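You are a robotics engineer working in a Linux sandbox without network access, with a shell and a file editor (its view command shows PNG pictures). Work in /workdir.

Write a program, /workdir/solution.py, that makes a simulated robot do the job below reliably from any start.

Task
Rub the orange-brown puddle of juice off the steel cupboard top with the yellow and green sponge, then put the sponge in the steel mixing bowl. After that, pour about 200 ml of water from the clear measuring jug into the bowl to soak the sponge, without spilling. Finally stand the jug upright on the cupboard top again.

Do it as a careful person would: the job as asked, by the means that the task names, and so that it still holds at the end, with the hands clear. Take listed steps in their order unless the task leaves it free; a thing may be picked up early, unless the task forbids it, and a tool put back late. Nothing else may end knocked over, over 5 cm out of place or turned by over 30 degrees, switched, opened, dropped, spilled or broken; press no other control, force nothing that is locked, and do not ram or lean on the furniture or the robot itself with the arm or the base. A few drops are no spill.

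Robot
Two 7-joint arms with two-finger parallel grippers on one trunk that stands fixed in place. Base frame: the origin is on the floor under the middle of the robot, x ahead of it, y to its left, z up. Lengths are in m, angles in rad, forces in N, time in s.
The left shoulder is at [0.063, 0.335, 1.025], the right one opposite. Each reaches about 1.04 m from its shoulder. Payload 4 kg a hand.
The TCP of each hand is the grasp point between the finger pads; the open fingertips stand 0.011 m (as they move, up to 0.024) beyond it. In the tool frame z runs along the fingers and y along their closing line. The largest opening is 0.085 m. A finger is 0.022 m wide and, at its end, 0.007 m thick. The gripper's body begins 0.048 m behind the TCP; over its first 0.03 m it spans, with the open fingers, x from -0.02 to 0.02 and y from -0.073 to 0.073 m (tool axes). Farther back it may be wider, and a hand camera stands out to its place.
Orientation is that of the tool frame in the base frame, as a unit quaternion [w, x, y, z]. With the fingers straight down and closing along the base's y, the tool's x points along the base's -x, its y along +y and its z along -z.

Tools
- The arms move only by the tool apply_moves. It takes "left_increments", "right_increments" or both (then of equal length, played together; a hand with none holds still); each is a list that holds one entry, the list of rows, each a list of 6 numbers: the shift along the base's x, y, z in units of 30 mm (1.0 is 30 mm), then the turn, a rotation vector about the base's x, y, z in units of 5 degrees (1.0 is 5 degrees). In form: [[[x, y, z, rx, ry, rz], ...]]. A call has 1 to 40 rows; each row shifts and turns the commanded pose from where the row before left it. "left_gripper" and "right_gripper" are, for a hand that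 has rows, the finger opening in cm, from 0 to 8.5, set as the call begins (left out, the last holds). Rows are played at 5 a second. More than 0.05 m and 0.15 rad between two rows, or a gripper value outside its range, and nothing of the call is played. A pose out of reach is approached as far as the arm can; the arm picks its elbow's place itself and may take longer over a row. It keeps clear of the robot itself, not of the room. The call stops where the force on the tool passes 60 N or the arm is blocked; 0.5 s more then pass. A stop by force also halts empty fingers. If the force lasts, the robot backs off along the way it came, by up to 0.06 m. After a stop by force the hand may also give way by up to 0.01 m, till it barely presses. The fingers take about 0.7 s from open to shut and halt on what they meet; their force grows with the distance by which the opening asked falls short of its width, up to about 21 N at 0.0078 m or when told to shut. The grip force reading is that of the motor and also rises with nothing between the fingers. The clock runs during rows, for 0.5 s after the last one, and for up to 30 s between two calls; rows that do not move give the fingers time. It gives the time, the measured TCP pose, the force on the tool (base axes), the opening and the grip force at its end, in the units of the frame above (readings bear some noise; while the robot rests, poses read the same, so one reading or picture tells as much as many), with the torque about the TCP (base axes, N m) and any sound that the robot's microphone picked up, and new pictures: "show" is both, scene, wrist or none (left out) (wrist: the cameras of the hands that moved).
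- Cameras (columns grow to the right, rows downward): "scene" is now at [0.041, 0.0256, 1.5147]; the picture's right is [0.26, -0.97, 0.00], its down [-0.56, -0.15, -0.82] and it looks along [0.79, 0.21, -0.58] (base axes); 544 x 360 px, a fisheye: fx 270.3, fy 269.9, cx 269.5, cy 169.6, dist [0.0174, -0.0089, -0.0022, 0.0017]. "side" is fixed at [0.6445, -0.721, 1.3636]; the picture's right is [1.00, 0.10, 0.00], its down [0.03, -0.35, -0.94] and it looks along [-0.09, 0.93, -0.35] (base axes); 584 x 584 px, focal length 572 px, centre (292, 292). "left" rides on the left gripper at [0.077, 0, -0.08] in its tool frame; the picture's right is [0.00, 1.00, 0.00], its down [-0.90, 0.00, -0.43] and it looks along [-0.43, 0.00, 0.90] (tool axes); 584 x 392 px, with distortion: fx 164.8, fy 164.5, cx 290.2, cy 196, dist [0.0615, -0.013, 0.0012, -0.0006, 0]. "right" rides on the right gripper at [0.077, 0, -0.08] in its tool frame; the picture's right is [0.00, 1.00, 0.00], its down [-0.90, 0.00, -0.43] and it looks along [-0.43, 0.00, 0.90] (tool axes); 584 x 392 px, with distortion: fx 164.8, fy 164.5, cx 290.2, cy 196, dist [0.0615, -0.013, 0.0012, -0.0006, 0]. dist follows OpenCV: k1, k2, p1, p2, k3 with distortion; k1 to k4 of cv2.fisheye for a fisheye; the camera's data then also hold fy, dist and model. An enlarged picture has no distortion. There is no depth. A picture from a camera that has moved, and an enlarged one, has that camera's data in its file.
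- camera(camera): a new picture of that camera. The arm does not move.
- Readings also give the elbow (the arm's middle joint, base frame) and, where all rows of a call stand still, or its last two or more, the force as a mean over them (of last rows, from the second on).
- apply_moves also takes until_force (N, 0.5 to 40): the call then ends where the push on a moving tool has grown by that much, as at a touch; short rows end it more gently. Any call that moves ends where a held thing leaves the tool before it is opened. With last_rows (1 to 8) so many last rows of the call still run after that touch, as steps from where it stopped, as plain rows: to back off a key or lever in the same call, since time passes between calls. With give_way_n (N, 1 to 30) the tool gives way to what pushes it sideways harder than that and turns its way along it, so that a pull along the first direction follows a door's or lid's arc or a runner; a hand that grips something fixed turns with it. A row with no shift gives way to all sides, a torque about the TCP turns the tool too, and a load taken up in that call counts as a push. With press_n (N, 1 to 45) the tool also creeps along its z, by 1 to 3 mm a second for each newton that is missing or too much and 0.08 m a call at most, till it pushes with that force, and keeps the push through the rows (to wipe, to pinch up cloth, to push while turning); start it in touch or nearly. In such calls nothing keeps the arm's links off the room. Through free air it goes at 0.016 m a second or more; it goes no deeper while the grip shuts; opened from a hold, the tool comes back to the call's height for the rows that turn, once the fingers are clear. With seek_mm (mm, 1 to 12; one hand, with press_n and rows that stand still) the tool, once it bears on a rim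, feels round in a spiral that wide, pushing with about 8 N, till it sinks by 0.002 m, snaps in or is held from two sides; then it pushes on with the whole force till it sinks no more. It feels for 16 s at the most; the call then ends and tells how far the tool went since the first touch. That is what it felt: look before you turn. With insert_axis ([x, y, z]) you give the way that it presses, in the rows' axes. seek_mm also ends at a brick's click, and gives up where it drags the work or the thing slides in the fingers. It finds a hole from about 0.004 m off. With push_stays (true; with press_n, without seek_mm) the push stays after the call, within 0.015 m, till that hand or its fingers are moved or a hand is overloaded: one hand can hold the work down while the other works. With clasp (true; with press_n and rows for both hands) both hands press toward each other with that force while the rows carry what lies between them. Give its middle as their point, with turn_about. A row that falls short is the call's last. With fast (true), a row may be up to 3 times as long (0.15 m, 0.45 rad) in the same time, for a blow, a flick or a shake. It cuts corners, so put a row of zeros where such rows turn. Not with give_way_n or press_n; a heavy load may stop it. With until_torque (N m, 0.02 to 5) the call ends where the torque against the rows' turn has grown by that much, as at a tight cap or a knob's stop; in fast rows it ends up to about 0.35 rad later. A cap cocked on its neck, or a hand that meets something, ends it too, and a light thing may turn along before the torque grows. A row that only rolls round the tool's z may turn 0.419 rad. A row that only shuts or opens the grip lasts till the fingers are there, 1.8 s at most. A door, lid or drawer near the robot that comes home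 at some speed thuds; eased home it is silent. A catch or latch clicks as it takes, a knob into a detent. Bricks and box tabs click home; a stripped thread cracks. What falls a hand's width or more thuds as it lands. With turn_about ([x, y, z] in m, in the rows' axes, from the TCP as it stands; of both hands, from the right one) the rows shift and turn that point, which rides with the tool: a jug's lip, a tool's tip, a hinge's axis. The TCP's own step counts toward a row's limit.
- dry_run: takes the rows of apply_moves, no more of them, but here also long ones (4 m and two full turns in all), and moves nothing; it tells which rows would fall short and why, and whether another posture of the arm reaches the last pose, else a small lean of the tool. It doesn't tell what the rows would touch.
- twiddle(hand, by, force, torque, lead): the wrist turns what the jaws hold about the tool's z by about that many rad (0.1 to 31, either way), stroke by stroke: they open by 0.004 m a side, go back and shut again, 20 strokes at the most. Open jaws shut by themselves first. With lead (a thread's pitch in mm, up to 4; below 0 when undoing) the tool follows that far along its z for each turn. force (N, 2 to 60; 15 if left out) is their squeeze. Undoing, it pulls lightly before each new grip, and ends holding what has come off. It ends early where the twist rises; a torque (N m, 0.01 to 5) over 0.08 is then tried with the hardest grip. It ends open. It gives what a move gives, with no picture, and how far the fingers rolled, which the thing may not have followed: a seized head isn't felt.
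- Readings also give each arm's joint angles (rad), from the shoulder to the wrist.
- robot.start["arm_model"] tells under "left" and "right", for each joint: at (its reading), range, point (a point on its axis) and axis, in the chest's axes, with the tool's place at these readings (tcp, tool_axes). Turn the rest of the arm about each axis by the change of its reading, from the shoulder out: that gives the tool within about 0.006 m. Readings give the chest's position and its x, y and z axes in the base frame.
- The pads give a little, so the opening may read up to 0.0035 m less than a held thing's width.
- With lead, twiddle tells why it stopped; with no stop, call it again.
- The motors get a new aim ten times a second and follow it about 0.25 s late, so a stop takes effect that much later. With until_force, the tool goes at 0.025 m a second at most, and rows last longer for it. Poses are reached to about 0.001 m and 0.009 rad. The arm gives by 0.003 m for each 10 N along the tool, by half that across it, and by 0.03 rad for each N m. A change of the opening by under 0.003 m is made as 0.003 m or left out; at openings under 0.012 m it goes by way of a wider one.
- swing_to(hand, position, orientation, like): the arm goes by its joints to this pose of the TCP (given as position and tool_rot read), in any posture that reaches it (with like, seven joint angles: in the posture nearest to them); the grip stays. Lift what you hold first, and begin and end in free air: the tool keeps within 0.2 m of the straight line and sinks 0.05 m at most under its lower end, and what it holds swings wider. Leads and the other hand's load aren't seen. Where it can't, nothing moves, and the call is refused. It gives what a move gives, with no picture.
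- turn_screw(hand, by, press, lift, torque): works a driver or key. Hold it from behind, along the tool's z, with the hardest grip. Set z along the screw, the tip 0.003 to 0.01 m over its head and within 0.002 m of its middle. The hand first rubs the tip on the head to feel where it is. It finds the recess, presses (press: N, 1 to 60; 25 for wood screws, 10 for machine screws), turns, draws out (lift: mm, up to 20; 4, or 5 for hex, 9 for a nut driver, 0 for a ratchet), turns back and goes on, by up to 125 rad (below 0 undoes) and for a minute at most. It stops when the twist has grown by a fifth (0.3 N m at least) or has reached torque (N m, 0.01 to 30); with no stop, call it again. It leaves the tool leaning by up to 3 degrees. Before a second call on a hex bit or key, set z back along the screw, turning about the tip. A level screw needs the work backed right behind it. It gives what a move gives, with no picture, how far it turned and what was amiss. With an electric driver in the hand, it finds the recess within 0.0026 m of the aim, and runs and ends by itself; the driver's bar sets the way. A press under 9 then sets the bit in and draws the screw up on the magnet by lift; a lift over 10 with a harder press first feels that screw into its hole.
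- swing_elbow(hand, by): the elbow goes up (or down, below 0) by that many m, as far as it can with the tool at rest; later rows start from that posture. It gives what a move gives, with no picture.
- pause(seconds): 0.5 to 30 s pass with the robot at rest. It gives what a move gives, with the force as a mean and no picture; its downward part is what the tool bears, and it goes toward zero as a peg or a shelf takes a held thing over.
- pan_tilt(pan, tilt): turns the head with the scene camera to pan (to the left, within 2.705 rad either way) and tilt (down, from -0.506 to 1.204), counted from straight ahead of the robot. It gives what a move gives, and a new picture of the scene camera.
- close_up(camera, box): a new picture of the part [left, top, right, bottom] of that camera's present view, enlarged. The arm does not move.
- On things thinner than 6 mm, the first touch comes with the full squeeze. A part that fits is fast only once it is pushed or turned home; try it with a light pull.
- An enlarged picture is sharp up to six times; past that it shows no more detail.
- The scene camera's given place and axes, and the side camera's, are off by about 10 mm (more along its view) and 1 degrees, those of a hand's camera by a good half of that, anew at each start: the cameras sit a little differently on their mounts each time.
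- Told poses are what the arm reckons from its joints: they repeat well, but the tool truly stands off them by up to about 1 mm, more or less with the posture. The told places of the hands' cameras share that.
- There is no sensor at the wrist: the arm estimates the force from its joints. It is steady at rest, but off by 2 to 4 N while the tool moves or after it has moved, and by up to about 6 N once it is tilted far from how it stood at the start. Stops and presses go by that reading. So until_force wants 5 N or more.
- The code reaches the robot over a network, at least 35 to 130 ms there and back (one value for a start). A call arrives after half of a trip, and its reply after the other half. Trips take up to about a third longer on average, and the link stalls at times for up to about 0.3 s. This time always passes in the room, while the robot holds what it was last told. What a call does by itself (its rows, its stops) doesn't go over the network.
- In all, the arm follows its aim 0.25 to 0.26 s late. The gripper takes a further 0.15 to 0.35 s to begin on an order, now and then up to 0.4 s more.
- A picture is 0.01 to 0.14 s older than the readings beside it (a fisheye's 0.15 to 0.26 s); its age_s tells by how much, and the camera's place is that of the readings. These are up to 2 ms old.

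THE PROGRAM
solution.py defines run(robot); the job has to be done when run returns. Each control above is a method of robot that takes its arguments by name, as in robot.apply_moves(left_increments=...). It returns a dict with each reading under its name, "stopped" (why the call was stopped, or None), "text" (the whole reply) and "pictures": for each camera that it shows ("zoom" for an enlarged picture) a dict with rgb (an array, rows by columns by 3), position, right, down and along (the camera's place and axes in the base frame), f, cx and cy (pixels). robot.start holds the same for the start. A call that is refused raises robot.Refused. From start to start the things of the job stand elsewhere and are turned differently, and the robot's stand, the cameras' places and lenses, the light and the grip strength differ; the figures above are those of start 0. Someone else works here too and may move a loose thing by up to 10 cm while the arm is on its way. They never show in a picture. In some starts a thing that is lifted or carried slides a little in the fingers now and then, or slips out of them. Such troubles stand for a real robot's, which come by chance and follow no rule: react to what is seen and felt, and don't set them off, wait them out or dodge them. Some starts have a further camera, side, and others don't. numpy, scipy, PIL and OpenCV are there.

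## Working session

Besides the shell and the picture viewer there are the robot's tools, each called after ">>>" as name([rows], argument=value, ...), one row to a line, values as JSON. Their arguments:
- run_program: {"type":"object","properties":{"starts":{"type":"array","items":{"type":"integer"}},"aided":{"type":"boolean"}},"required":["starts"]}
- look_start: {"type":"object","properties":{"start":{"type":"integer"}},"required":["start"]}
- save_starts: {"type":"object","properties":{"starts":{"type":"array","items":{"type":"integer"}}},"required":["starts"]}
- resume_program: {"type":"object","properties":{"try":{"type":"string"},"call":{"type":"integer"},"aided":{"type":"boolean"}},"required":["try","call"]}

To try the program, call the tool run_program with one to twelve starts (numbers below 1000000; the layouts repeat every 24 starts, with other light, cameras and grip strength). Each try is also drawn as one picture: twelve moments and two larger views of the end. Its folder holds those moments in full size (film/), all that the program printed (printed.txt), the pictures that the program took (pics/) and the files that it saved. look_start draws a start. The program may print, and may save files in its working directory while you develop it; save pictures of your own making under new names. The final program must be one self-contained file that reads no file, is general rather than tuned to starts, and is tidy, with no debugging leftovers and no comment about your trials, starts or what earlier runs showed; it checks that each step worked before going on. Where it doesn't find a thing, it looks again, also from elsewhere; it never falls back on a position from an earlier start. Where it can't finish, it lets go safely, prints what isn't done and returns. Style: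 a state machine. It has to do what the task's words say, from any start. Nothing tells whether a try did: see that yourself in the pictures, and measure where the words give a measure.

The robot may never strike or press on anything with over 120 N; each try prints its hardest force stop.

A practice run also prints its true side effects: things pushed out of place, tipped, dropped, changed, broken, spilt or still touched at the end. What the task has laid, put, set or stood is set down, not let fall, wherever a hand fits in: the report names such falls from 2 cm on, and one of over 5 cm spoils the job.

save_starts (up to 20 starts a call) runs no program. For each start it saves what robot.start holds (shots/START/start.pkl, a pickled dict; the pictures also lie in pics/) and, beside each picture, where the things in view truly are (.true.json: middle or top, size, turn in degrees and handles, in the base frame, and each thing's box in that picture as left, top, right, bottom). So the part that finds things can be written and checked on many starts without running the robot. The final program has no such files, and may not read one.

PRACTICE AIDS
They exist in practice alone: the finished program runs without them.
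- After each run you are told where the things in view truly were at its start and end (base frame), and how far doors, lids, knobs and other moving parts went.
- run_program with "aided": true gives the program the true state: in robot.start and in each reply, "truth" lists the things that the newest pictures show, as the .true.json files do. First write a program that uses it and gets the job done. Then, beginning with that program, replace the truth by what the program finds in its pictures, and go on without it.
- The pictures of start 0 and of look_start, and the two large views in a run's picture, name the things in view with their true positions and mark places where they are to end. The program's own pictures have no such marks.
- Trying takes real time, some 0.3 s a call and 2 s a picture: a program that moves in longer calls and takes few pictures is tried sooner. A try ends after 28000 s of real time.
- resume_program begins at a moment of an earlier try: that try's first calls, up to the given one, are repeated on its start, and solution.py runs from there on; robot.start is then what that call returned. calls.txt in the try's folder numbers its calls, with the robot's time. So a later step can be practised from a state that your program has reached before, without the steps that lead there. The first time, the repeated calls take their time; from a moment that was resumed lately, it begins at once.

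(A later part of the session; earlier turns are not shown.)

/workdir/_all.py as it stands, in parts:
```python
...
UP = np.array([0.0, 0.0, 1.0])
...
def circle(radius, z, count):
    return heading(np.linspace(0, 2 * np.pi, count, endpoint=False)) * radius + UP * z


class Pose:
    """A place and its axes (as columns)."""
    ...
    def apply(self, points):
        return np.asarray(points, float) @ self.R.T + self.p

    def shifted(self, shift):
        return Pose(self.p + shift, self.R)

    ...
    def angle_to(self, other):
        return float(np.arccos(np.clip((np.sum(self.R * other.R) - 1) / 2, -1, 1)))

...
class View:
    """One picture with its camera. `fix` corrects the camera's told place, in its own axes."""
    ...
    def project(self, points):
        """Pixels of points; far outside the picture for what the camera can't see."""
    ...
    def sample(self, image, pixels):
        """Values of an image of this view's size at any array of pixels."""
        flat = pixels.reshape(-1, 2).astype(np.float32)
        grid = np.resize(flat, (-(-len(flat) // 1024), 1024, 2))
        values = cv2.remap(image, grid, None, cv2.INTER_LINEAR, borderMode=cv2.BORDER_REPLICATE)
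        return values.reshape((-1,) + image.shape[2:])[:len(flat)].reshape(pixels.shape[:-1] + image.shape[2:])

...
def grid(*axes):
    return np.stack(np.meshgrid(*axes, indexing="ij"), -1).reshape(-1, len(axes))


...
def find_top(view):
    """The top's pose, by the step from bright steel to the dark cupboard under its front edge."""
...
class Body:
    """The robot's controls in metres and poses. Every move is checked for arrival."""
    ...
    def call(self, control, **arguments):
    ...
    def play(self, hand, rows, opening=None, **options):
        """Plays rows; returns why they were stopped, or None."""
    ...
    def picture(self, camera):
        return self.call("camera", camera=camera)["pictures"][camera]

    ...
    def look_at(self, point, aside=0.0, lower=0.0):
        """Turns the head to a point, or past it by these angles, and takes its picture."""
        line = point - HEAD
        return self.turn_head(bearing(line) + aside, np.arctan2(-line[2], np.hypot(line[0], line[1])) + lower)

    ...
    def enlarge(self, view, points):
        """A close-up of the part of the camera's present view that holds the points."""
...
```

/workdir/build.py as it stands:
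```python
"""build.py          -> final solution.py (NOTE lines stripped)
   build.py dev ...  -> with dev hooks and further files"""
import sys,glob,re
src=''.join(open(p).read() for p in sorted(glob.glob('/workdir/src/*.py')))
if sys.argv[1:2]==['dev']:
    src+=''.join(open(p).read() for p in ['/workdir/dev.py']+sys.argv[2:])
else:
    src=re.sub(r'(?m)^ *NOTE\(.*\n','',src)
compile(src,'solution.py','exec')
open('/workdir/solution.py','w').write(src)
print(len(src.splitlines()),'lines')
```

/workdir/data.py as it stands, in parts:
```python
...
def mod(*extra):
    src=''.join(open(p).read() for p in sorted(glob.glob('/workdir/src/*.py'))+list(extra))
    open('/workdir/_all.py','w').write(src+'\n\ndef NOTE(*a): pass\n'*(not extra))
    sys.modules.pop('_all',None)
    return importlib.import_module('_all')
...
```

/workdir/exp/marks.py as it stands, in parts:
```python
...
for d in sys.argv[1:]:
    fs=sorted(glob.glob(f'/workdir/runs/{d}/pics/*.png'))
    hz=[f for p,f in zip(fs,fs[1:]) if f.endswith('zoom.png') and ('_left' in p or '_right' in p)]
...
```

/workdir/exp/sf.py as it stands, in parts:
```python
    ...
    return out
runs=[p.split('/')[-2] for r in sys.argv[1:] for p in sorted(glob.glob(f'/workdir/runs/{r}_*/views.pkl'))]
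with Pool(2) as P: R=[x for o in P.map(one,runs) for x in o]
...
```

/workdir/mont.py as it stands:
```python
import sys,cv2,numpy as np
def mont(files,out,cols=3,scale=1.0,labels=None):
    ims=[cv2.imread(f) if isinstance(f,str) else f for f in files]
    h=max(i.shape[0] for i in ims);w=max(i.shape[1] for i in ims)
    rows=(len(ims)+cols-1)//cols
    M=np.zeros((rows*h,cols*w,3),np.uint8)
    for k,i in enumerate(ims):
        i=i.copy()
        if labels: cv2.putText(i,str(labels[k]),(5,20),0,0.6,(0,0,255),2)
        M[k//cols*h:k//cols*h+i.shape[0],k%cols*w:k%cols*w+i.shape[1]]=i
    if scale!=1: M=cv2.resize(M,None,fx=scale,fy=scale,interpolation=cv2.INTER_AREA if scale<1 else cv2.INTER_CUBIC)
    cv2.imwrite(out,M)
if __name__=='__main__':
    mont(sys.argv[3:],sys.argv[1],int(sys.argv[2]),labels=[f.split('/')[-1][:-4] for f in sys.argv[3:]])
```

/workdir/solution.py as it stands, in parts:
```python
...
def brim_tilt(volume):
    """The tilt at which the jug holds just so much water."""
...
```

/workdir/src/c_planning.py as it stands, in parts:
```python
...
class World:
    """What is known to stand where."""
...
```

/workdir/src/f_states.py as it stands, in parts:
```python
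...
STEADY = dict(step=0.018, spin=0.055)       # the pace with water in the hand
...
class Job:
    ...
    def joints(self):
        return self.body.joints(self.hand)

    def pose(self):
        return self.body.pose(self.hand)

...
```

View /workdir/v/seq.png

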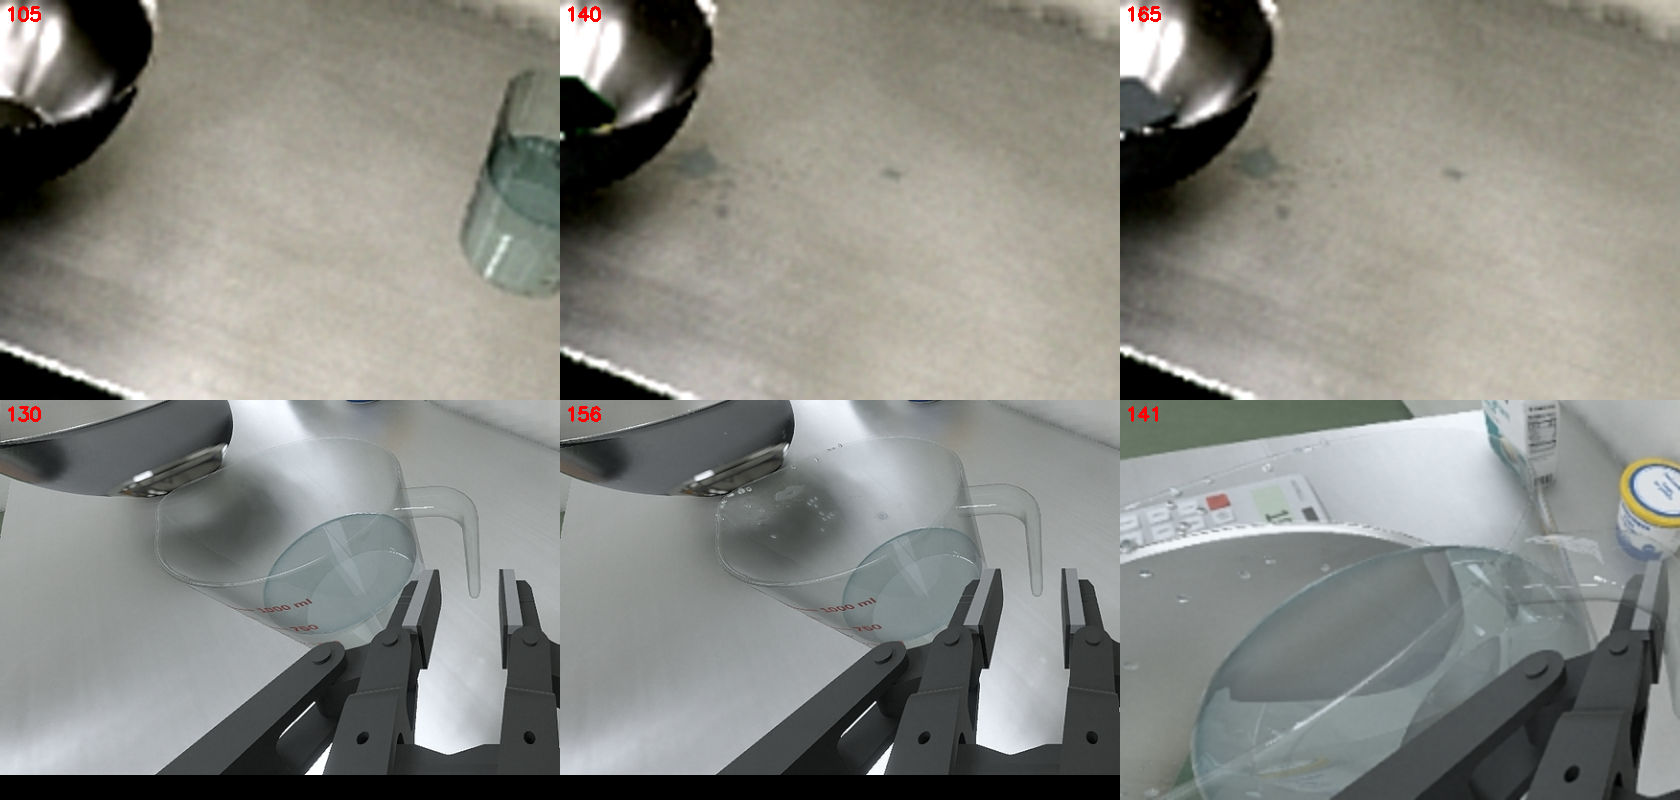

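```bash
cd /workdir; cp solution.py final_051.py; cp -r src src_051; ls -t exp | head -12; cat exp/sq2.py | head -50; grep -h "^gauge" runs/050_*/log.txt | awk '{print $2}' | sort -n | tail -5; python - <<'E'
import data,numpy as np
M=data.mod()
for v in (430,500,560,600,640,700): print(v, round(M.brim_tilt(v)/M.DEG,1))
E
```

```text
marks.py
ends.py
sf.py
late.py
lifts.py
chaos.py
jf.py
sq2.py
late2.py
sq1.py
pol.py
w5.py

SQ = 0.028
_close = Job.close_on
def _close2(self, thing):
    self.taken_at, self.snags = self.pose(), 0
    self.body.grip(self.hand, SQ)
Job.close_on = _close2
FIRM_WIDTH['sponge'] = (0.014, 0.05)
_enter = Job.enter
def _enter2(self, state):
    if state.__name__ == 'look_around':
        for h in HANDS:
            for o in (SQ, 0.0, OPEN):
                self.body.grip(h, o); _w('EMPTY %s %.1f g %.1f' % (h, self.body.width(h) * 1000, self.body.now[h + '_finger_force']))
    if STOWED in self.done: return None
    return _enter(self, state)
Job.enter = _enter2
600
605
607
612
623
430 54.5
500 51.9
560 49.6
600 47.9
640 46.2
700 43.4
```

```bash
cd /workdir; cat > exp/c1.py <<'E'

def run(robot):
    s = robot.start
    print(sorted(s.keys()))
    print({k: np.round(v, 3).tolist() for k, v in s.items() if k.startswith('right') or k == 'time_s'})
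    print(s['text'][:700])
E
python build.py dev exp/c1.py
```

```text
1964 lines
```

>>> resume_program(try="051_start263273", call=113, aided=true)

```text
start 263273: the program ran to its end; ended at 282 s after 0 calls; force stops 0; side effects: jug is still touched; picture: runs/052_start263273/film.png
truly, at the start (base frame, m): sponge middle [0.781, -0.314, 0.916]; bowl top [0.634, 0.323, 0.904], turned -151.0 degrees; measuring jug middle [0.718, -0.129, 0.972], turned -48.0 degrees; steel mixing bowl middle [0.634, 0.323, 0.962], turned -151.0 degrees
truly, at the end (base frame, m): sponge middle [0.633, 0.323, 0.92]; bowl top [0.634, 0.323, 0.904], turned -151.0 degrees; measuring jug middle [0.719, -0.13, 0.973], turned -48.0 degrees; steel mixing bowl middle [0.634, 0.323, 0.962], turned -151.0 degrees; tea towel middle [0.798, -0.55, 0.903], its own corners [[0.684, -0.717, 0.901], [0.689, -0.715, 0.903], [0.688, -0.708, 0.904], [0.688, -0.704, 0.906]], 27% lying open
truly, parts that move: left steel cupboard sliding door slides from 0 (shut) to 640 (open) mm: 0 at the start, 0 to 0 on the way, 0 at the end; spray bottle trigger turns from 0 (shut) to 20 (open) degrees: -0 at the start, -0 to -0 on the way, -0 at the end
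['arm_model', 'chest axes', 'chest position', 'head pan, tilt', 'left_contact_force', 'left_elbow', 'left_finger_force', 'left_ft_torque', 'left_joint angles', 'left_mean force', 'left_position', 'left_tool_rot', 'left_width', 'pictures', "right joints allow a turn about the tool's z of", 'right_contact_force', 'right_elbow', 'right_finger_force', 'right_ft_torque', 'right_joint angles', 'right_mean force', 'right_position', 'right_tool_rot', 'right_width', 'stopped', 'text', 'time_s', 'truth']
{'time_s': 282.1, 'right_position': [0.771, -0.193, 1.005], 'right_tool_rot': [-0.21, 0.779, 0.282, 0.518], 'right_contact_force': [-4.1, 5.7, -2.1], 'right_mean force': [-4.1, 5.12, -1.87], 'right_ft_torque': [-0.23, -0.31, -0.41], 'right_width': 0.01, 'right_finger_force': 32.0, 'right_joint angles': [-0.169, 0.724, -0.093, 1.627, 1.36, -0.744, -0.866], 'right_elbow': [0.333, -0.382, 1.34], "right joints allow a turn about the tool's z of": [2.269, -4.014]}
time_s: 282.1
left_position: [-0.0705, 0.6218, 1.2346]
left_tool_rot: [0.0, 0.762, 0.648, -0.001]
left_contact_force: [0.7, 1.4, 0.4]
left_mean force: [0.63, 1.42, 0.23]
left_ft_torque: [-0.22, 0.01, -0.05]
left_width: 0.0851
left_finger_force: 0.1
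left_joint angles: [-1.894, 0.047, 0.11, 1.203, -0.003, 1.892, 0.592]
left_elbow: [0.0479, 0.3481, 1.4452]
right_position: [0.7714, -0.1929, 1.0047]
right_tool_rot: [-0.21, 0.779, 0.282, 0.518]
right_contact_force: [-4.1, 5.7, -2.1]
right_mean force: [-4.1, 5.12, -1.87]
right_ft_torque: [-0.23, -0.31, -0.41]
right_width: 0.0095
right_finger_force: 32.0
right_joint angles: [-0.169, 0.724, -0.093, 1.627, 1.36, -0.744, -0.866]
right_elbow: [0.3331, -
```

>>> resume_program(try="051_start263273", call=114, aided=true)

```text
start 263273: the program ran to its end; ended at 288 s after 0 calls; force stops 0; side effects: jug is still touched; picture: runs/053_start263273/film.png
truly, at the start (base frame, m): sponge middle [0.781, -0.314, 0.916]; bowl top [0.634, 0.323, 0.904], turned -151.0 degrees; measuring jug middle [0.718, -0.129, 0.972], turned -48.0 degrees; steel mixing bowl middle [0.634, 0.323, 0.962], turned -151.0 degrees
truly, at the end (base frame, m): sponge middle [0.633, 0.323, 0.92]; measuring jug middle [0.699, -0.107, 1.157], turned -48.0 degrees; steel mixing bowl middle [0.634, 0.323, 0.962], turned -151.0 degrees; steel cupboard top top [0.742, -0.1, 0.9], turned -90.0 degrees
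['arm_model', 'chest axes', 'chest position', 'head pan, tilt', 'left_contact_force', 'left_elbow', 'left_finger_force', 'left_ft_torque', 'left_joint angles', 'left_position', 'left_tool_rot', 'left_width', 'pictures', "right joints allow a turn about the tool's z of", 'right_contact_force', 'right_elbow', 'right_finger_force', 'right_ft_torque', 'right_joint angles', 'right_position', 'right_tool_rot', 'right_width', 'stopped', 'text', 'time_s', 'truth']
{'time_s': 287.8, 'right_position': [0.739, -0.156, 1.218], 'right_tool_rot': [-0.056, 0.731, 0.376, 0.566], 'right_contact_force': [-3.1, 4.1, -9.0], 'right_ft_torque': [-0.57, -0.45, -0.59], 'right_width': 0.01, 'right_finger_force': 31.7, 'right_joint angles': [-0.003, 0.333, -0.054, 1.548, 1.777, -0.496, -1.208], 'right_elbow': [0.197, -0.336, 1.423], "right joints allow a turn about the tool's z of": [1.745, -5.236]}
time_s: 287.8
left_position: [-0.0703, 0.6216, 1.2347]
left_tool_rot: [0.0, 0.762, 0.648, -0.001]
left_contact_force: [0.6, 1.3, 0.2]
left_ft_torque: [-0.21, -0.05, -0.04]
left_width: 0.0851
left_finger_force: 0.0
left_joint angles: [-1.894, 0.047, 0.11, 1.203, -0.003, 1.892, 0.592]
left_elbow: [0.048, 0.348, 1.4448]
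right_position: [0.7391, -0.1558, 1.2177]
right_tool_rot: [-0.056, 0.731, 0.376, 0.566]
right_contact_force: [-3.1, 4.1, -9.0]
right_ft_torque: [-0.57, -0.45, -0.59]
right_width: 0.0095
right_finger_force: 31.7
right_joint angles: [-0.003, 0.333, -0.054, 1.548, 1.777, -0.496, -1.208]
right_elbow: [0.1969, -0.3361, 1.423]
right joints allow a turn about the tool's z of: [1.745, -
```

>>> resume_program(try="051_start263273", call=115, aided=true)

```text
start 263273: the program ran to its end; ended at 293 s after 0 calls; force stops 0; side effects: jug is still touched; picture: runs/054_start263273/film.png
truly, at the start (base frame, m): sponge middle [0.781, -0.314, 0.916]; bowl top [0.634, 0.323, 0.904], turned -151.0 degrees; measuring jug middle [0.718, -0.129, 0.972], turned -48.0 degrees; steel mixing bowl middle [0.634, 0.323, 0.962], turned -151.0 degrees
truly, at the end (base frame, m): sponge middle [0.633, 0.323, 0.92]; measuring jug middle [0.734, 0.226, 1.144], turned -41.0 degrees; steel mixing bowl middle [0.634, 0.323, 0.962], turned -151.0 degrees; steel cupboard top top [0.742, -0.1, 0.9], turned -90.0 degrees; lid middle [0.989, 0.35, 1.006], turned -90.0 degrees; soda crystals tub middle [0.989, 0.35, 0.954], turned -90.0 degrees
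['arm_model', 'chest axes', 'chest position', 'head pan, tilt', 'left_contact_force', 'left_elbow', 'left_finger_force', 'left_ft_torque', 'left_joint angles', 'left_position', 'left_tool_rot', 'left_width', 'pictures', "right joints allow a turn about the tool's z of", 'right_contact_force', 'right_elbow', 'right_finger_force', 'right_ft_torque', 'right_joint angles', 'right_position', 'right_tool_rot', 'right_width', 'stopped', 'text', 'time_s', 'truth']
{'time_s': 293.2, 'right_position': [0.777, 0.18, 1.206], 'right_tool_rot': [-0.078, 0.717, 0.4, 0.565], 'right_contact_force': [-3.9, 3.8, -8.3], 'right_ft_torque': [-0.67, -0.66, -0.58], 'right_width': 0.01, 'right_finger_force': 31.7, 'right_joint angles': [0.813, 0.74, 0.496, 0.949, 2.199, -0.379, -2.107], 'right_elbow': [0.261, -0.126, 1.333], "right joints allow a turn about the tool's z of": [1.047, -5.585]}
time_s: 293.2
left_position: [-0.0703, 0.6218, 1.2346]
left_tool_rot: [0.0, 0.762, 0.648, -0.001]
left_contact_force: [0.8, 1.0, 0.2]
left_ft_torque: [-0.12, -0.02, -0.02]
left_width: 0.0851
left_finger_force: 0.0
left_joint angles: [-1.892, 0.049, 0.11, 1.203, -0.003, 1.892, 0.592]
left_elbow: [0.048, 0.348, 1.4448]
right_position: [0.7773, 0.1804, 1.2065]
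right_tool_rot: [-0.078, 0.717, 0.4, 0.565]
right_contact_force: [-3.9, 3.8, -8.3]
right_ft_torque: [-0.67, -0.66, -0.58]
right_width: 0.0095
right_finger_force: 31.7
right_joint angles: [0.813, 0.74, 0.496, 0.949, 2.199, -0.379, -2.107]
right_elbow: [0.2609, -0.1261, 1.333]
right joints allow a turn about the tool's z of: [1.047, -5.585]
```

```bash
cd /workdir; cat > exp/c1.py <<'E'

def run(robot):
    b = Body(robot, World()); h = 'right'
    goal = Pose([0.7773, 0.1804, 1.2065], Rotation.from_quat([0.717, 0.4, 0.565, -0.078]).as_matrix())
    for i in range(4): b.picture(h)
    t0 = b.call('pause', seconds=0.5)['time_s']
    rows = b.rows(h, [b.pose(h).shifted(UP * 0.003), goal], **STEADY)
    b.play(h, rows); print(len(rows), 'rows', b.now['time_s'] - t0, b.joints(h), b.now['text'][-400:])
    for i in range(8): b.picture(h)
    p = np.array([0.66, 0.1, 0.9]); b.enlarge(b.look_at(p), p + circle(0.16, 0, 12))
E
python build.py dev exp/c1.py; sed -n 1,40p exp/lifts.py
```

```text
1968 lines
import sys,glob,re,pickle,numpy as np
for pat in sys.argv[1:]:
  for d in sorted(glob.glob(f'/workdir/runs/{pat}_start*')):
    L=open(d+'/log.txt').read().splitlines(); out=[]; st=None; vol=None; closed=None
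    V=pickle.load(open(d+'/views.pkl','rb'))['views']
    ff={}
    for v in V:
        if v['state']=='carry_jug':
            for h in('left','right'):
                if v['now'][h+'_width']<0.02: ff[h]=v['now'][h+'_finger_force']
    cur=None
    for l in L:
        if l.startswith('=='): st=l.split()[1]
        if l.startswith('gauge'): vol=l.split()[1]
        m=re.search(r'apply (\w) .* w=([\d.]+) ',l)
        if m and st=='grip_jug' and "gripper': 0.0" in l: cur=[f'{vol}ml {m[1]}',]; out.append(cur)
        if m and cur is not None and st in('grip_jug','carry_jug','pour','stand_jug'):
            w='%.1f'%(float(m[2])*1000)
            if float(m[2])>0.02: cur=None
            elif w!=cur[-1]: cur.append(w)
        m=re.match(r'inhand jug .*, (\d+)\)',l)
        if m and cur is not None and 't'+m[1] not in cur: cur.append('t'+m[1])
    print(d.split('/')[-1][4:],*[f'F{f}' for f in ff.values()],' | '.join(' '.join(c[:7]) for c in out))
```

>>> resume_program(try="051_start263273", call=114, aided=true)

```text
start 263273: the program ran to its end; ended at 297 s after 16 calls; force stops 0; side effects: jug is still touched; picture: runs/055_start263273/film.png
truly, at the start (base frame, m): sponge middle [0.781, -0.314, 0.916]; bowl top [0.634, 0.323, 0.904], turned -151.0 degrees; measuring jug middle [0.718, -0.129, 0.972], turned -48.0 degrees; steel mixing bowl middle [0.634, 0.323, 0.962], turned -151.0 degrees
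truly, at the end (base frame, m): sponge middle [0.633, 0.323, 0.92]; measuring jug middle [0.733, 0.226, 1.145], turned -44.0 degrees; steel mixing bowl middle [0.634, 0.323, 0.962], turned -151.0 degrees; steel cupboard top top [0.742, -0.1, 0.9], turned -90.0 degrees; lid middle [0.989, 0.35, 1.006], turned -90.0 degrees; soda crystals tub middle [0.989, 0.35, 0.954], turned -90.0 degrees
20 rows 4.800000000000011 [ 0.817  0.742  0.504  0.946  2.211 -0.384 -2.122] t_ft_torque: [-0.77, -0.52, -0.43]
right_width: 0.0095
right_finger_force: 31.6
right_joint angles: [0.817, 0.742, 0.504, 0.946, 2.211, -0.384, -2.122]
right_elbow: [0.26, -0.125, 1.333]
right joints allow a turn about the tool's z of: [1.047, -5.585]
chest position: [0.0002, -0.0, 1.0248]
chest axes: [[1.0, 0.0001, -0.0002], [-0.0001, 1.0, 0.0], [0.0002, 0.0, 1.0]]
head pan, tilt: [-0.119, 0.698]
```

```bash
cd /workdir; cat > exp/burst.py <<'E'
import sys,glob,cv2,numpy as np; sys.path.insert(0,'/workdir')
from mont import mont
d=glob.glob(f'/workdir/runs/{sys.argv[1]}_*')[0]+'/pics/'
fs=sorted(glob.glob(d+'*.png')); A=[];L=[]
for f in fs:
    im=cv2.imread(f); n=f.split('/')[-1][:-4]
    if 'right' in n or 'left' in n: im=im[150:392,0:320]
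    elif 'zoom' in n:
        im=im.astype(np.float32); im=np.clip((im-np.median(im))*2.5+150,0,255).astype(np.uint8); im=cv2.resize(im,(320,242),interpolation=cv2.INTER_AREA)
    else: continue
    A.append(im); L.append(n)
mont(A[-15:],'/workdir/v/seq.png',5,labels=L[-15:]); print(L)
E
python exp/burst.py 055; cat runs/055*/calls.txt | tail -16 | tr '\n' ';'
```

```text
['146_right', '147_right', '148_right', '149_right', '153_right', '154_right', '155_right', '156_right', '157_right', '158_right', '159_right', '160_right', '162_zoom']
115 287.9 s camera;116 288.0 s camera;117 288.2 s camera;118 288.3 s camera;119 289.5 s pause;120 294.3 s apply_moves;121 294.4 s camera;122 294.6 s camera;123 294.7 s camera;124 294.8 s camera;125 295.0 s camera;126 295.1 s camera;127 295.3 s camera;128 295.4 s camera;129 296.8 s pan_tilt;130 296.9 s close_up;
```

View /workdir/v/seq.png

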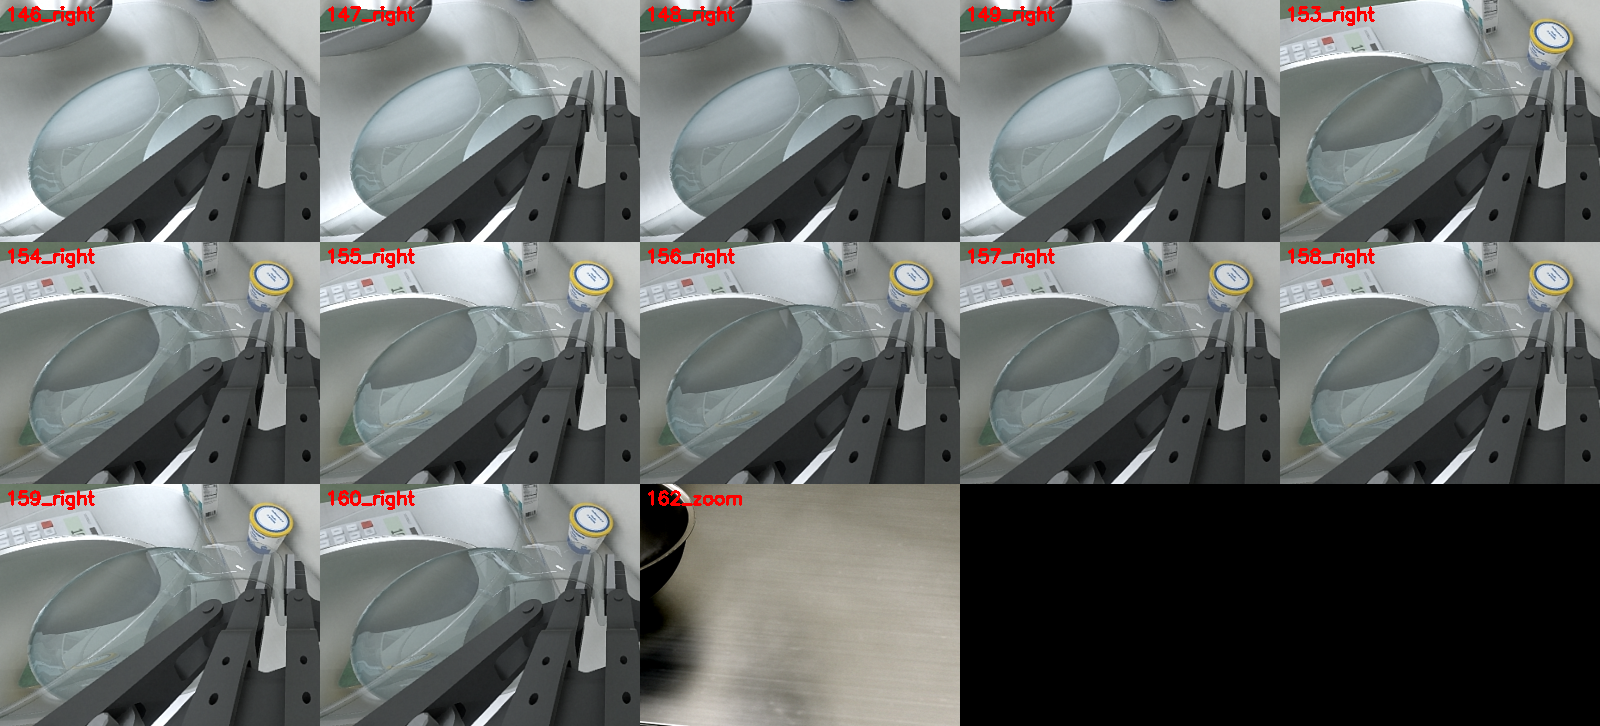

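```bash
cd /workdir; cat > exp/c1.py <<'E'

def run(robot):
    b = Body(robot, World()); h = 'right'
    goal = Pose([0.7773, 0.1804, 1.2065], Rotation.from_quat([0.717, 0.4, 0.565, -0.078]).as_matrix())
    _time.sleep(0.5)
    rows = b.rows(h, [b.pose(h).shifted(UP * 0.001), goal], **STEADY)
    b.play(h, rows); print(len(rows), 'rows', b.now['time_s'], b.joints(h))
    for i in range(8): b.picture(h)
    p = np.array([0.66, 0.1, 0.9]); b.enlarge(b.look_at(p), p + circle(0.16, 0, 12))
E
python build.py dev exp/c1.py
```

```text
1967 lines
```

>>> resume_program(try="051_start263273", call=114, aided=true)

```text
start 263273: the program ran to its end; ended at 297 s after 11 calls; force stops 0; side effects: jug is still touched; picture: runs/056_start263273/film.png
truly, at the start (base frame, m): sponge middle [0.781, -0.314, 0.916]; bowl top [0.634, 0.323, 0.904], turned -151.0 degrees; measuring jug middle [0.718, -0.129, 0.972], turned -48.0 degrees; steel mixing bowl middle [0.634, 0.323, 0.962], turned -151.0 degrees
truly, at the end (base frame, m): sponge middle [0.633, 0.323, 0.92]; measuring jug middle [0.734, 0.226, 1.145], turned -42.0 degrees; steel mixing bowl middle [0.634, 0.323, 0.962], turned -151.0 degrees; steel cupboard top top [0.742, -0.1, 0.9], turned -90.0 degrees; lid middle [0.989, 0.35, 1.006], turned -90.0 degrees; soda crystals tub middle [0.989, 0.35, 0.954], turned -90.0 degrees
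20 rows 293.6 [ 0.817  0.74   0.501  0.949  2.201 -0.377 -2.108]
```

```bash
cd /workdir; python exp/burst.py 056; cp v/seq.png v/seq56.png; cat > exp/c2.py <<'E'

def run(robot):
    b = Body(robot, World()); h = 'right'
    for i in range(8): b.picture(h)
    p = np.array([0.66, 0.1, 0.9]); b.enlarge(b.look_at(p), p + circle(0.16, 0, 12))
    print([t for t in b.now.get('truth', []) if 'jug' in t['name']])
E
python build.py dev exp/c2.py
```

```text
['147_right', '148_right', '149_right', '151_right', '152_right', '153_right', '154_right', '155_right', '157_zoom']
1964 lines
```

>>> resume_program(try="051_start263273", call=115, aided=true)

```text
start 263273: the program ran to its end; ended at 295 s after 10 calls; force stops 0; side effects: jug is still touched; picture: runs/057_start263273/film.png
truly, at the start (base frame, m): sponge middle [0.781, -0.314, 0.916]; bowl top [0.634, 0.323, 0.904], turned -151.0 degrees; measuring jug middle [0.718, -0.129, 0.972], turned -48.0 degrees; steel mixing bowl middle [0.634, 0.323, 0.962], turned -151.0 degrees
truly, at the end (base frame, m): sponge middle [0.633, 0.323, 0.92]; measuring jug middle [0.733, 0.227, 1.144], turned -44.0 degrees; steel mixing bowl middle [0.634, 0.323, 0.962], turned -151.0 degrees; steel cupboard top top [0.742, -0.1, 0.9], turned -90.0 degrees; lid middle [0.989, 0.35, 1.006], turned -90.0 degrees; soda crystals tub middle [0.989, 0.35, 0.954], turned -90.0 degrees
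[{'name': 'measuring jug', 'centre': [0.733, 0.227, 1.144], 'size': [0.173, 0.12, 0.145], 'yaw': -44.0, 'tilt': 22, 'foot_top_z': [1.043, 1.244], 'handles': [[0.785, 0.178, 1.181]]}]
```

```bash
cd /workdir; python exp/burst.py 057; python -c "
import cv2,numpy as np
cv2.imwrite('v/seq.png',np.vstack([cv2.imread('v/seq56.png'),cv2.imread('v/seq.png')]))"
```

```text
['147_right', '148_right', '149_right', '150_right', '151_right', '152_right', '153_right', '154_right', '156_zoom']
```

View /workdir/v/seq.png

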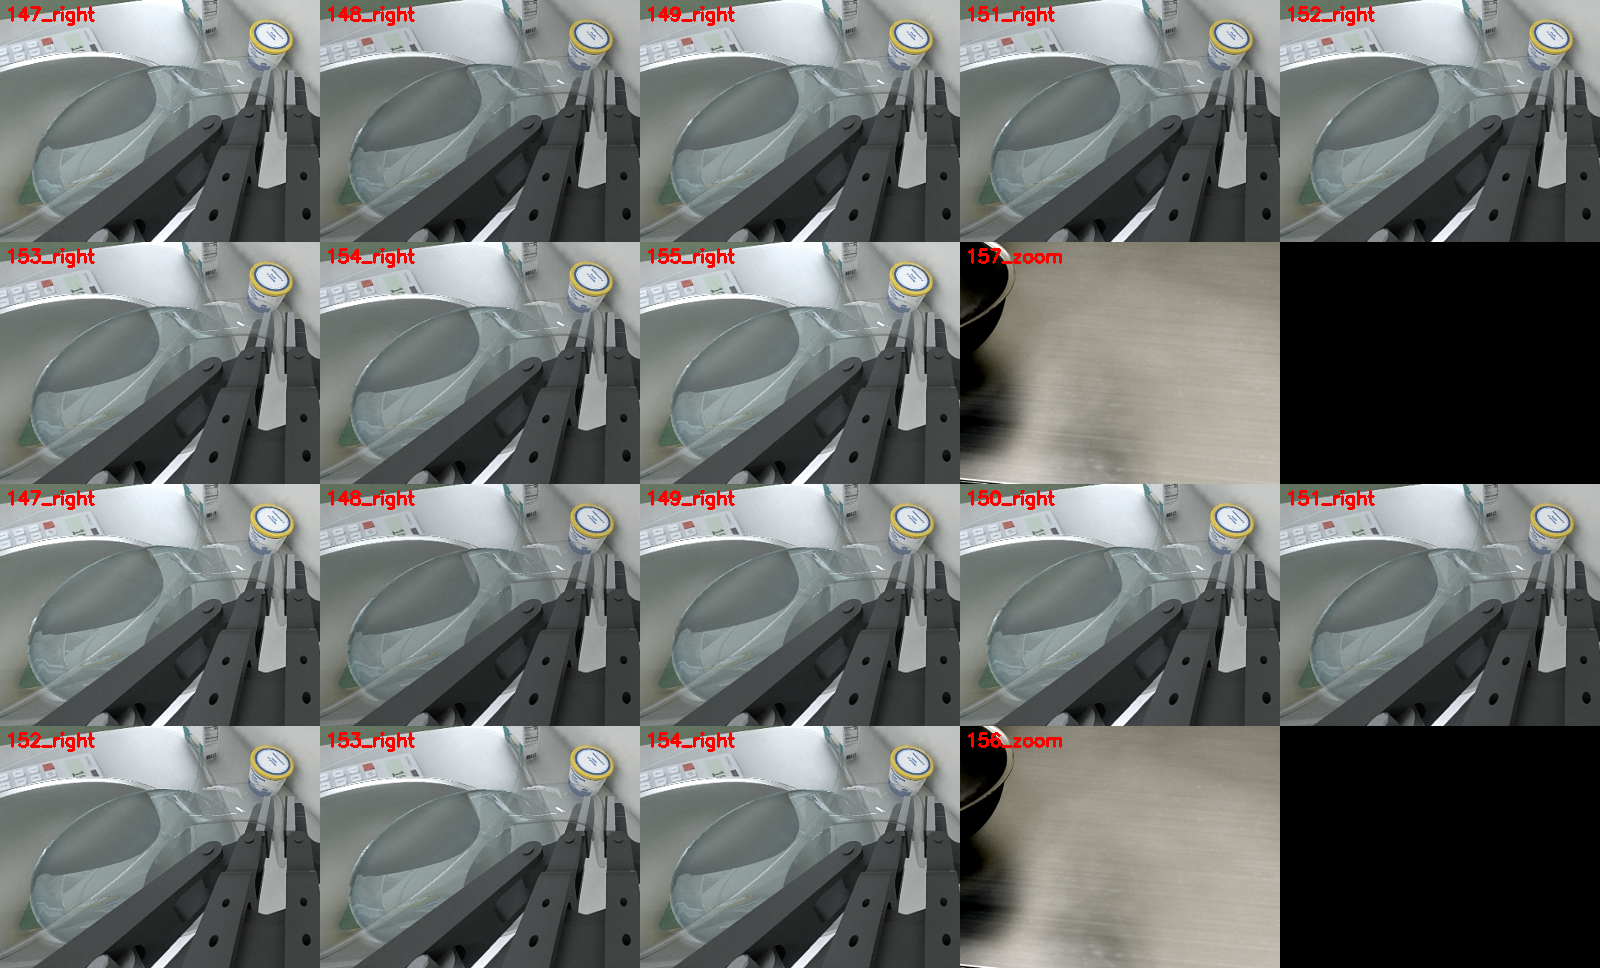

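>>> resume_program(try="051_start263273", call=117)

```text
start 263273: the program ran to its end; ended at 297 s after 10 calls; force stops 0; side effects: jug is still touched; picture: runs/058_start263273/film.png
truly, at the start (base frame, m): sponge middle [0.781, -0.314, 0.916]; bowl top [0.634, 0.323, 0.904], turned -151.0 degrees; measuring jug middle [0.718, -0.129, 0.972], turned -48.0 degrees; steel mixing bowl middle [0.634, 0.323, 0.962], turned -151.0 degrees
truly, at the end (base frame, m): sponge middle [0.633, 0.323, 0.92]; measuring jug middle [0.733, 0.227, 1.144], turned -44.0 degrees; steel mixing bowl middle [0.634, 0.323, 0.962], turned -151.0 degrees; steel cupboard top top [0.742, -0.1, 0.9], turned -90.0 degrees; lid middle [0.989, 0.35, 1.006], turned -90.0 degrees; soda crystals tub middle [0.989, 0.35, 0.954], turned -90.0 degrees
[]
```

```bash
cd /workdir; ls runs/058*/pics | head -8 | tr '\n' ' '; python exp/burst.py 058; cat runs/051_start263273/pics/141_right.json | tr -d ' \n' | cut -c1-250; echo; for r in 057 058; do cat $(ls runs/$r*/pics/*_right.json | tail -1) | tr -d ' \n' | cut -c1-250; echo; done; tail -14 runs/058*/calls.txt | tr '\n' ';'
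```

```text
148_right.json 148_right.png 150_right.json 150_right.png 151_right.json 151_right.png 152_right.json 152_right.png ['148_right', '150_right', '151_right', '152_right', '153_right', '154_right', '155_right', '156_right', '157_right', '159_zoom']
{"position":[0.7218,0.1719,1.3003],"right":[0.6631,-0.6668,0.3401],"down":[-0.3596,-0.6822,-0.6366],"along":[0.6566,0.2999,-0.6921],"f":164.8,"cx":290.2,"cy":196.0,"fy":164.5,"dist":[0.0615,-0.013,0.0012,-0.0006,0],"model":"radial","age_s":0.039}

{"position":[0.7211,0.1728,1.2993],"right":[0.662,-0.6669,0.342],"down":[-0.3572,-0.6819,-0.6383],"along":[0.6589,0.3004,-0.6896],"f":164.8,"cx":290.2,"cy":196.0,"fy":164.5,"dist":[0.0615,-0.013,0.0012,-0.0006,0],"model":"radial","age_s":0.018}

{"position":[0.7211,0.1728,1.2991],"right":[0.6622,-0.6667,0.3421],"down":[-0.3572,-0.6821,-0.6381],"along":[0.6587,0.3003,-0.6898],"f":164.8,"cx":290.2,"cy":196.0,"fy":164.5,"dist":[0.0615,-0.013,0.0012,-0.0006,0],"model":"radial","age_s":0.036}

114 287.8 s apply_moves;115 292.6 s apply_moves;116 294.1 s pan_tilt;117 294.2 s camera;118 294.4 s camera;119 294.6 s camera;120 294.7 s camera;121 294.8 s camera;122 295.0 s camera;123 295.1 s camera;124 295.3 s camera;125 295.4 s camera;126 296.8 s pan_tilt;127 297.0 s close_up;
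```

View /workdir/v/seq.png

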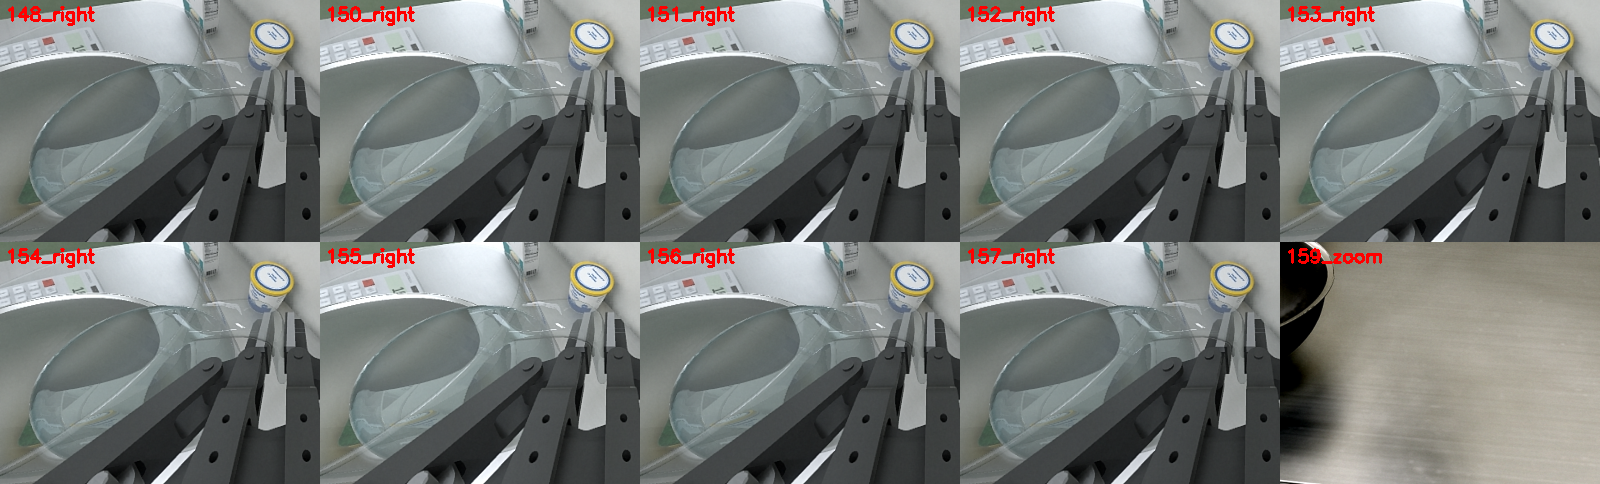

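```bash
cd /workdir; cat > exp/wet.py <<'E'
"""wet.py RUN...: last head view divided by the survey view before the jug, drawn on the top's plane"""
import sys,glob,json,cv2,numpy as np; sys.path.insert(0,'/workdir')
import data; from mont import mont
M=data.mod(); A,L=[],[]
def view(f):
    j=json.load(open(f[:-4]+'.json')); j['rgb']=cv2.imread(f)[...,::-1]; return M.View(j,'scene')
for r in sys.argv[1:]:
  for d in sorted(glob.glob(f'/workdir/runs/{r}_*')):
    fs=sorted(glob.glob(d+'/pics/*.png')); sc=[f for f,g in zip(fs,fs[1:]) if 'scene' in f and 'zoom' in g]
    b=view(sc[-1]); same=[v for v in map(view,sc[:-1]) if v.pose.angle_to(b.pose)<0.04]
    top=M.find_top(b)
    if not same or top is None: print('skip',d); continue
    a=same[-1]
    P=top.apply(M.grid(np.arange(0.5,0,-0.003),np.arange(0.65,-0.55,-0.003),[0])).reshape(167,-1,3)
    ia,ib=[np.log(v.sample(cv2.GaussianBlur(v.grey,(0,0),0.7),v.project(P))+5) for v in (a,b)]
    q=ib-ia; q-=cv2.medianBlur(np.clip(q*400+128,0,255).astype(np.uint8),21).astype(np.float32)/400-0.32
    A.append(cv2.cvtColor(np.clip(q*1500+150,0,255).astype(np.uint8),cv2.COLOR_GRAY2BGR)); L.append(d.split('/')[-1].replace('_start',' '))
mont(A,'/workdir/v/wet.png',4,labels=L)
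E
python exp/wet.py 051 050
```

```text
(no output)
```

View /workdir/v/wet.png

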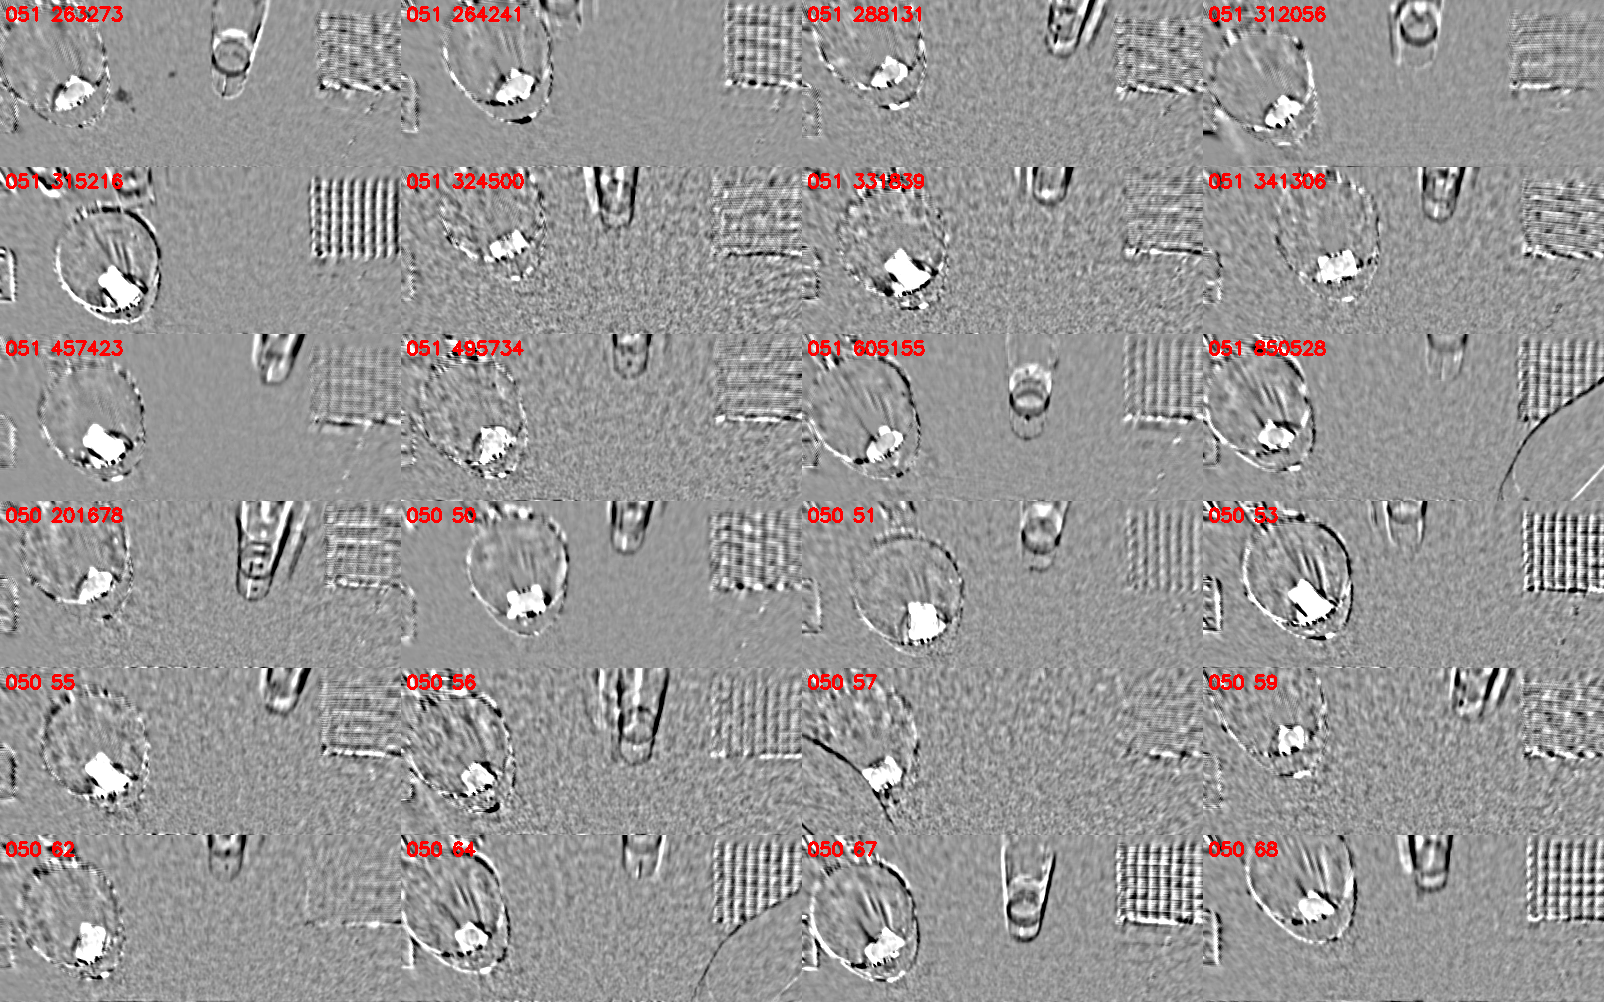

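```bash
cd /workdir; python exp/wet.py 049 043 042 2>&1 | tail -5; python -c "
import cv2
im=cv2.imread('v/wet.png'); print(im.shape); cv2.imwrite('v/wet.png',cv2.resize(im,None,fx=0.85,fy=0.85,interpolation=cv2.INTER_AREA))"
```

```text
(1503, 1604, 3)
```

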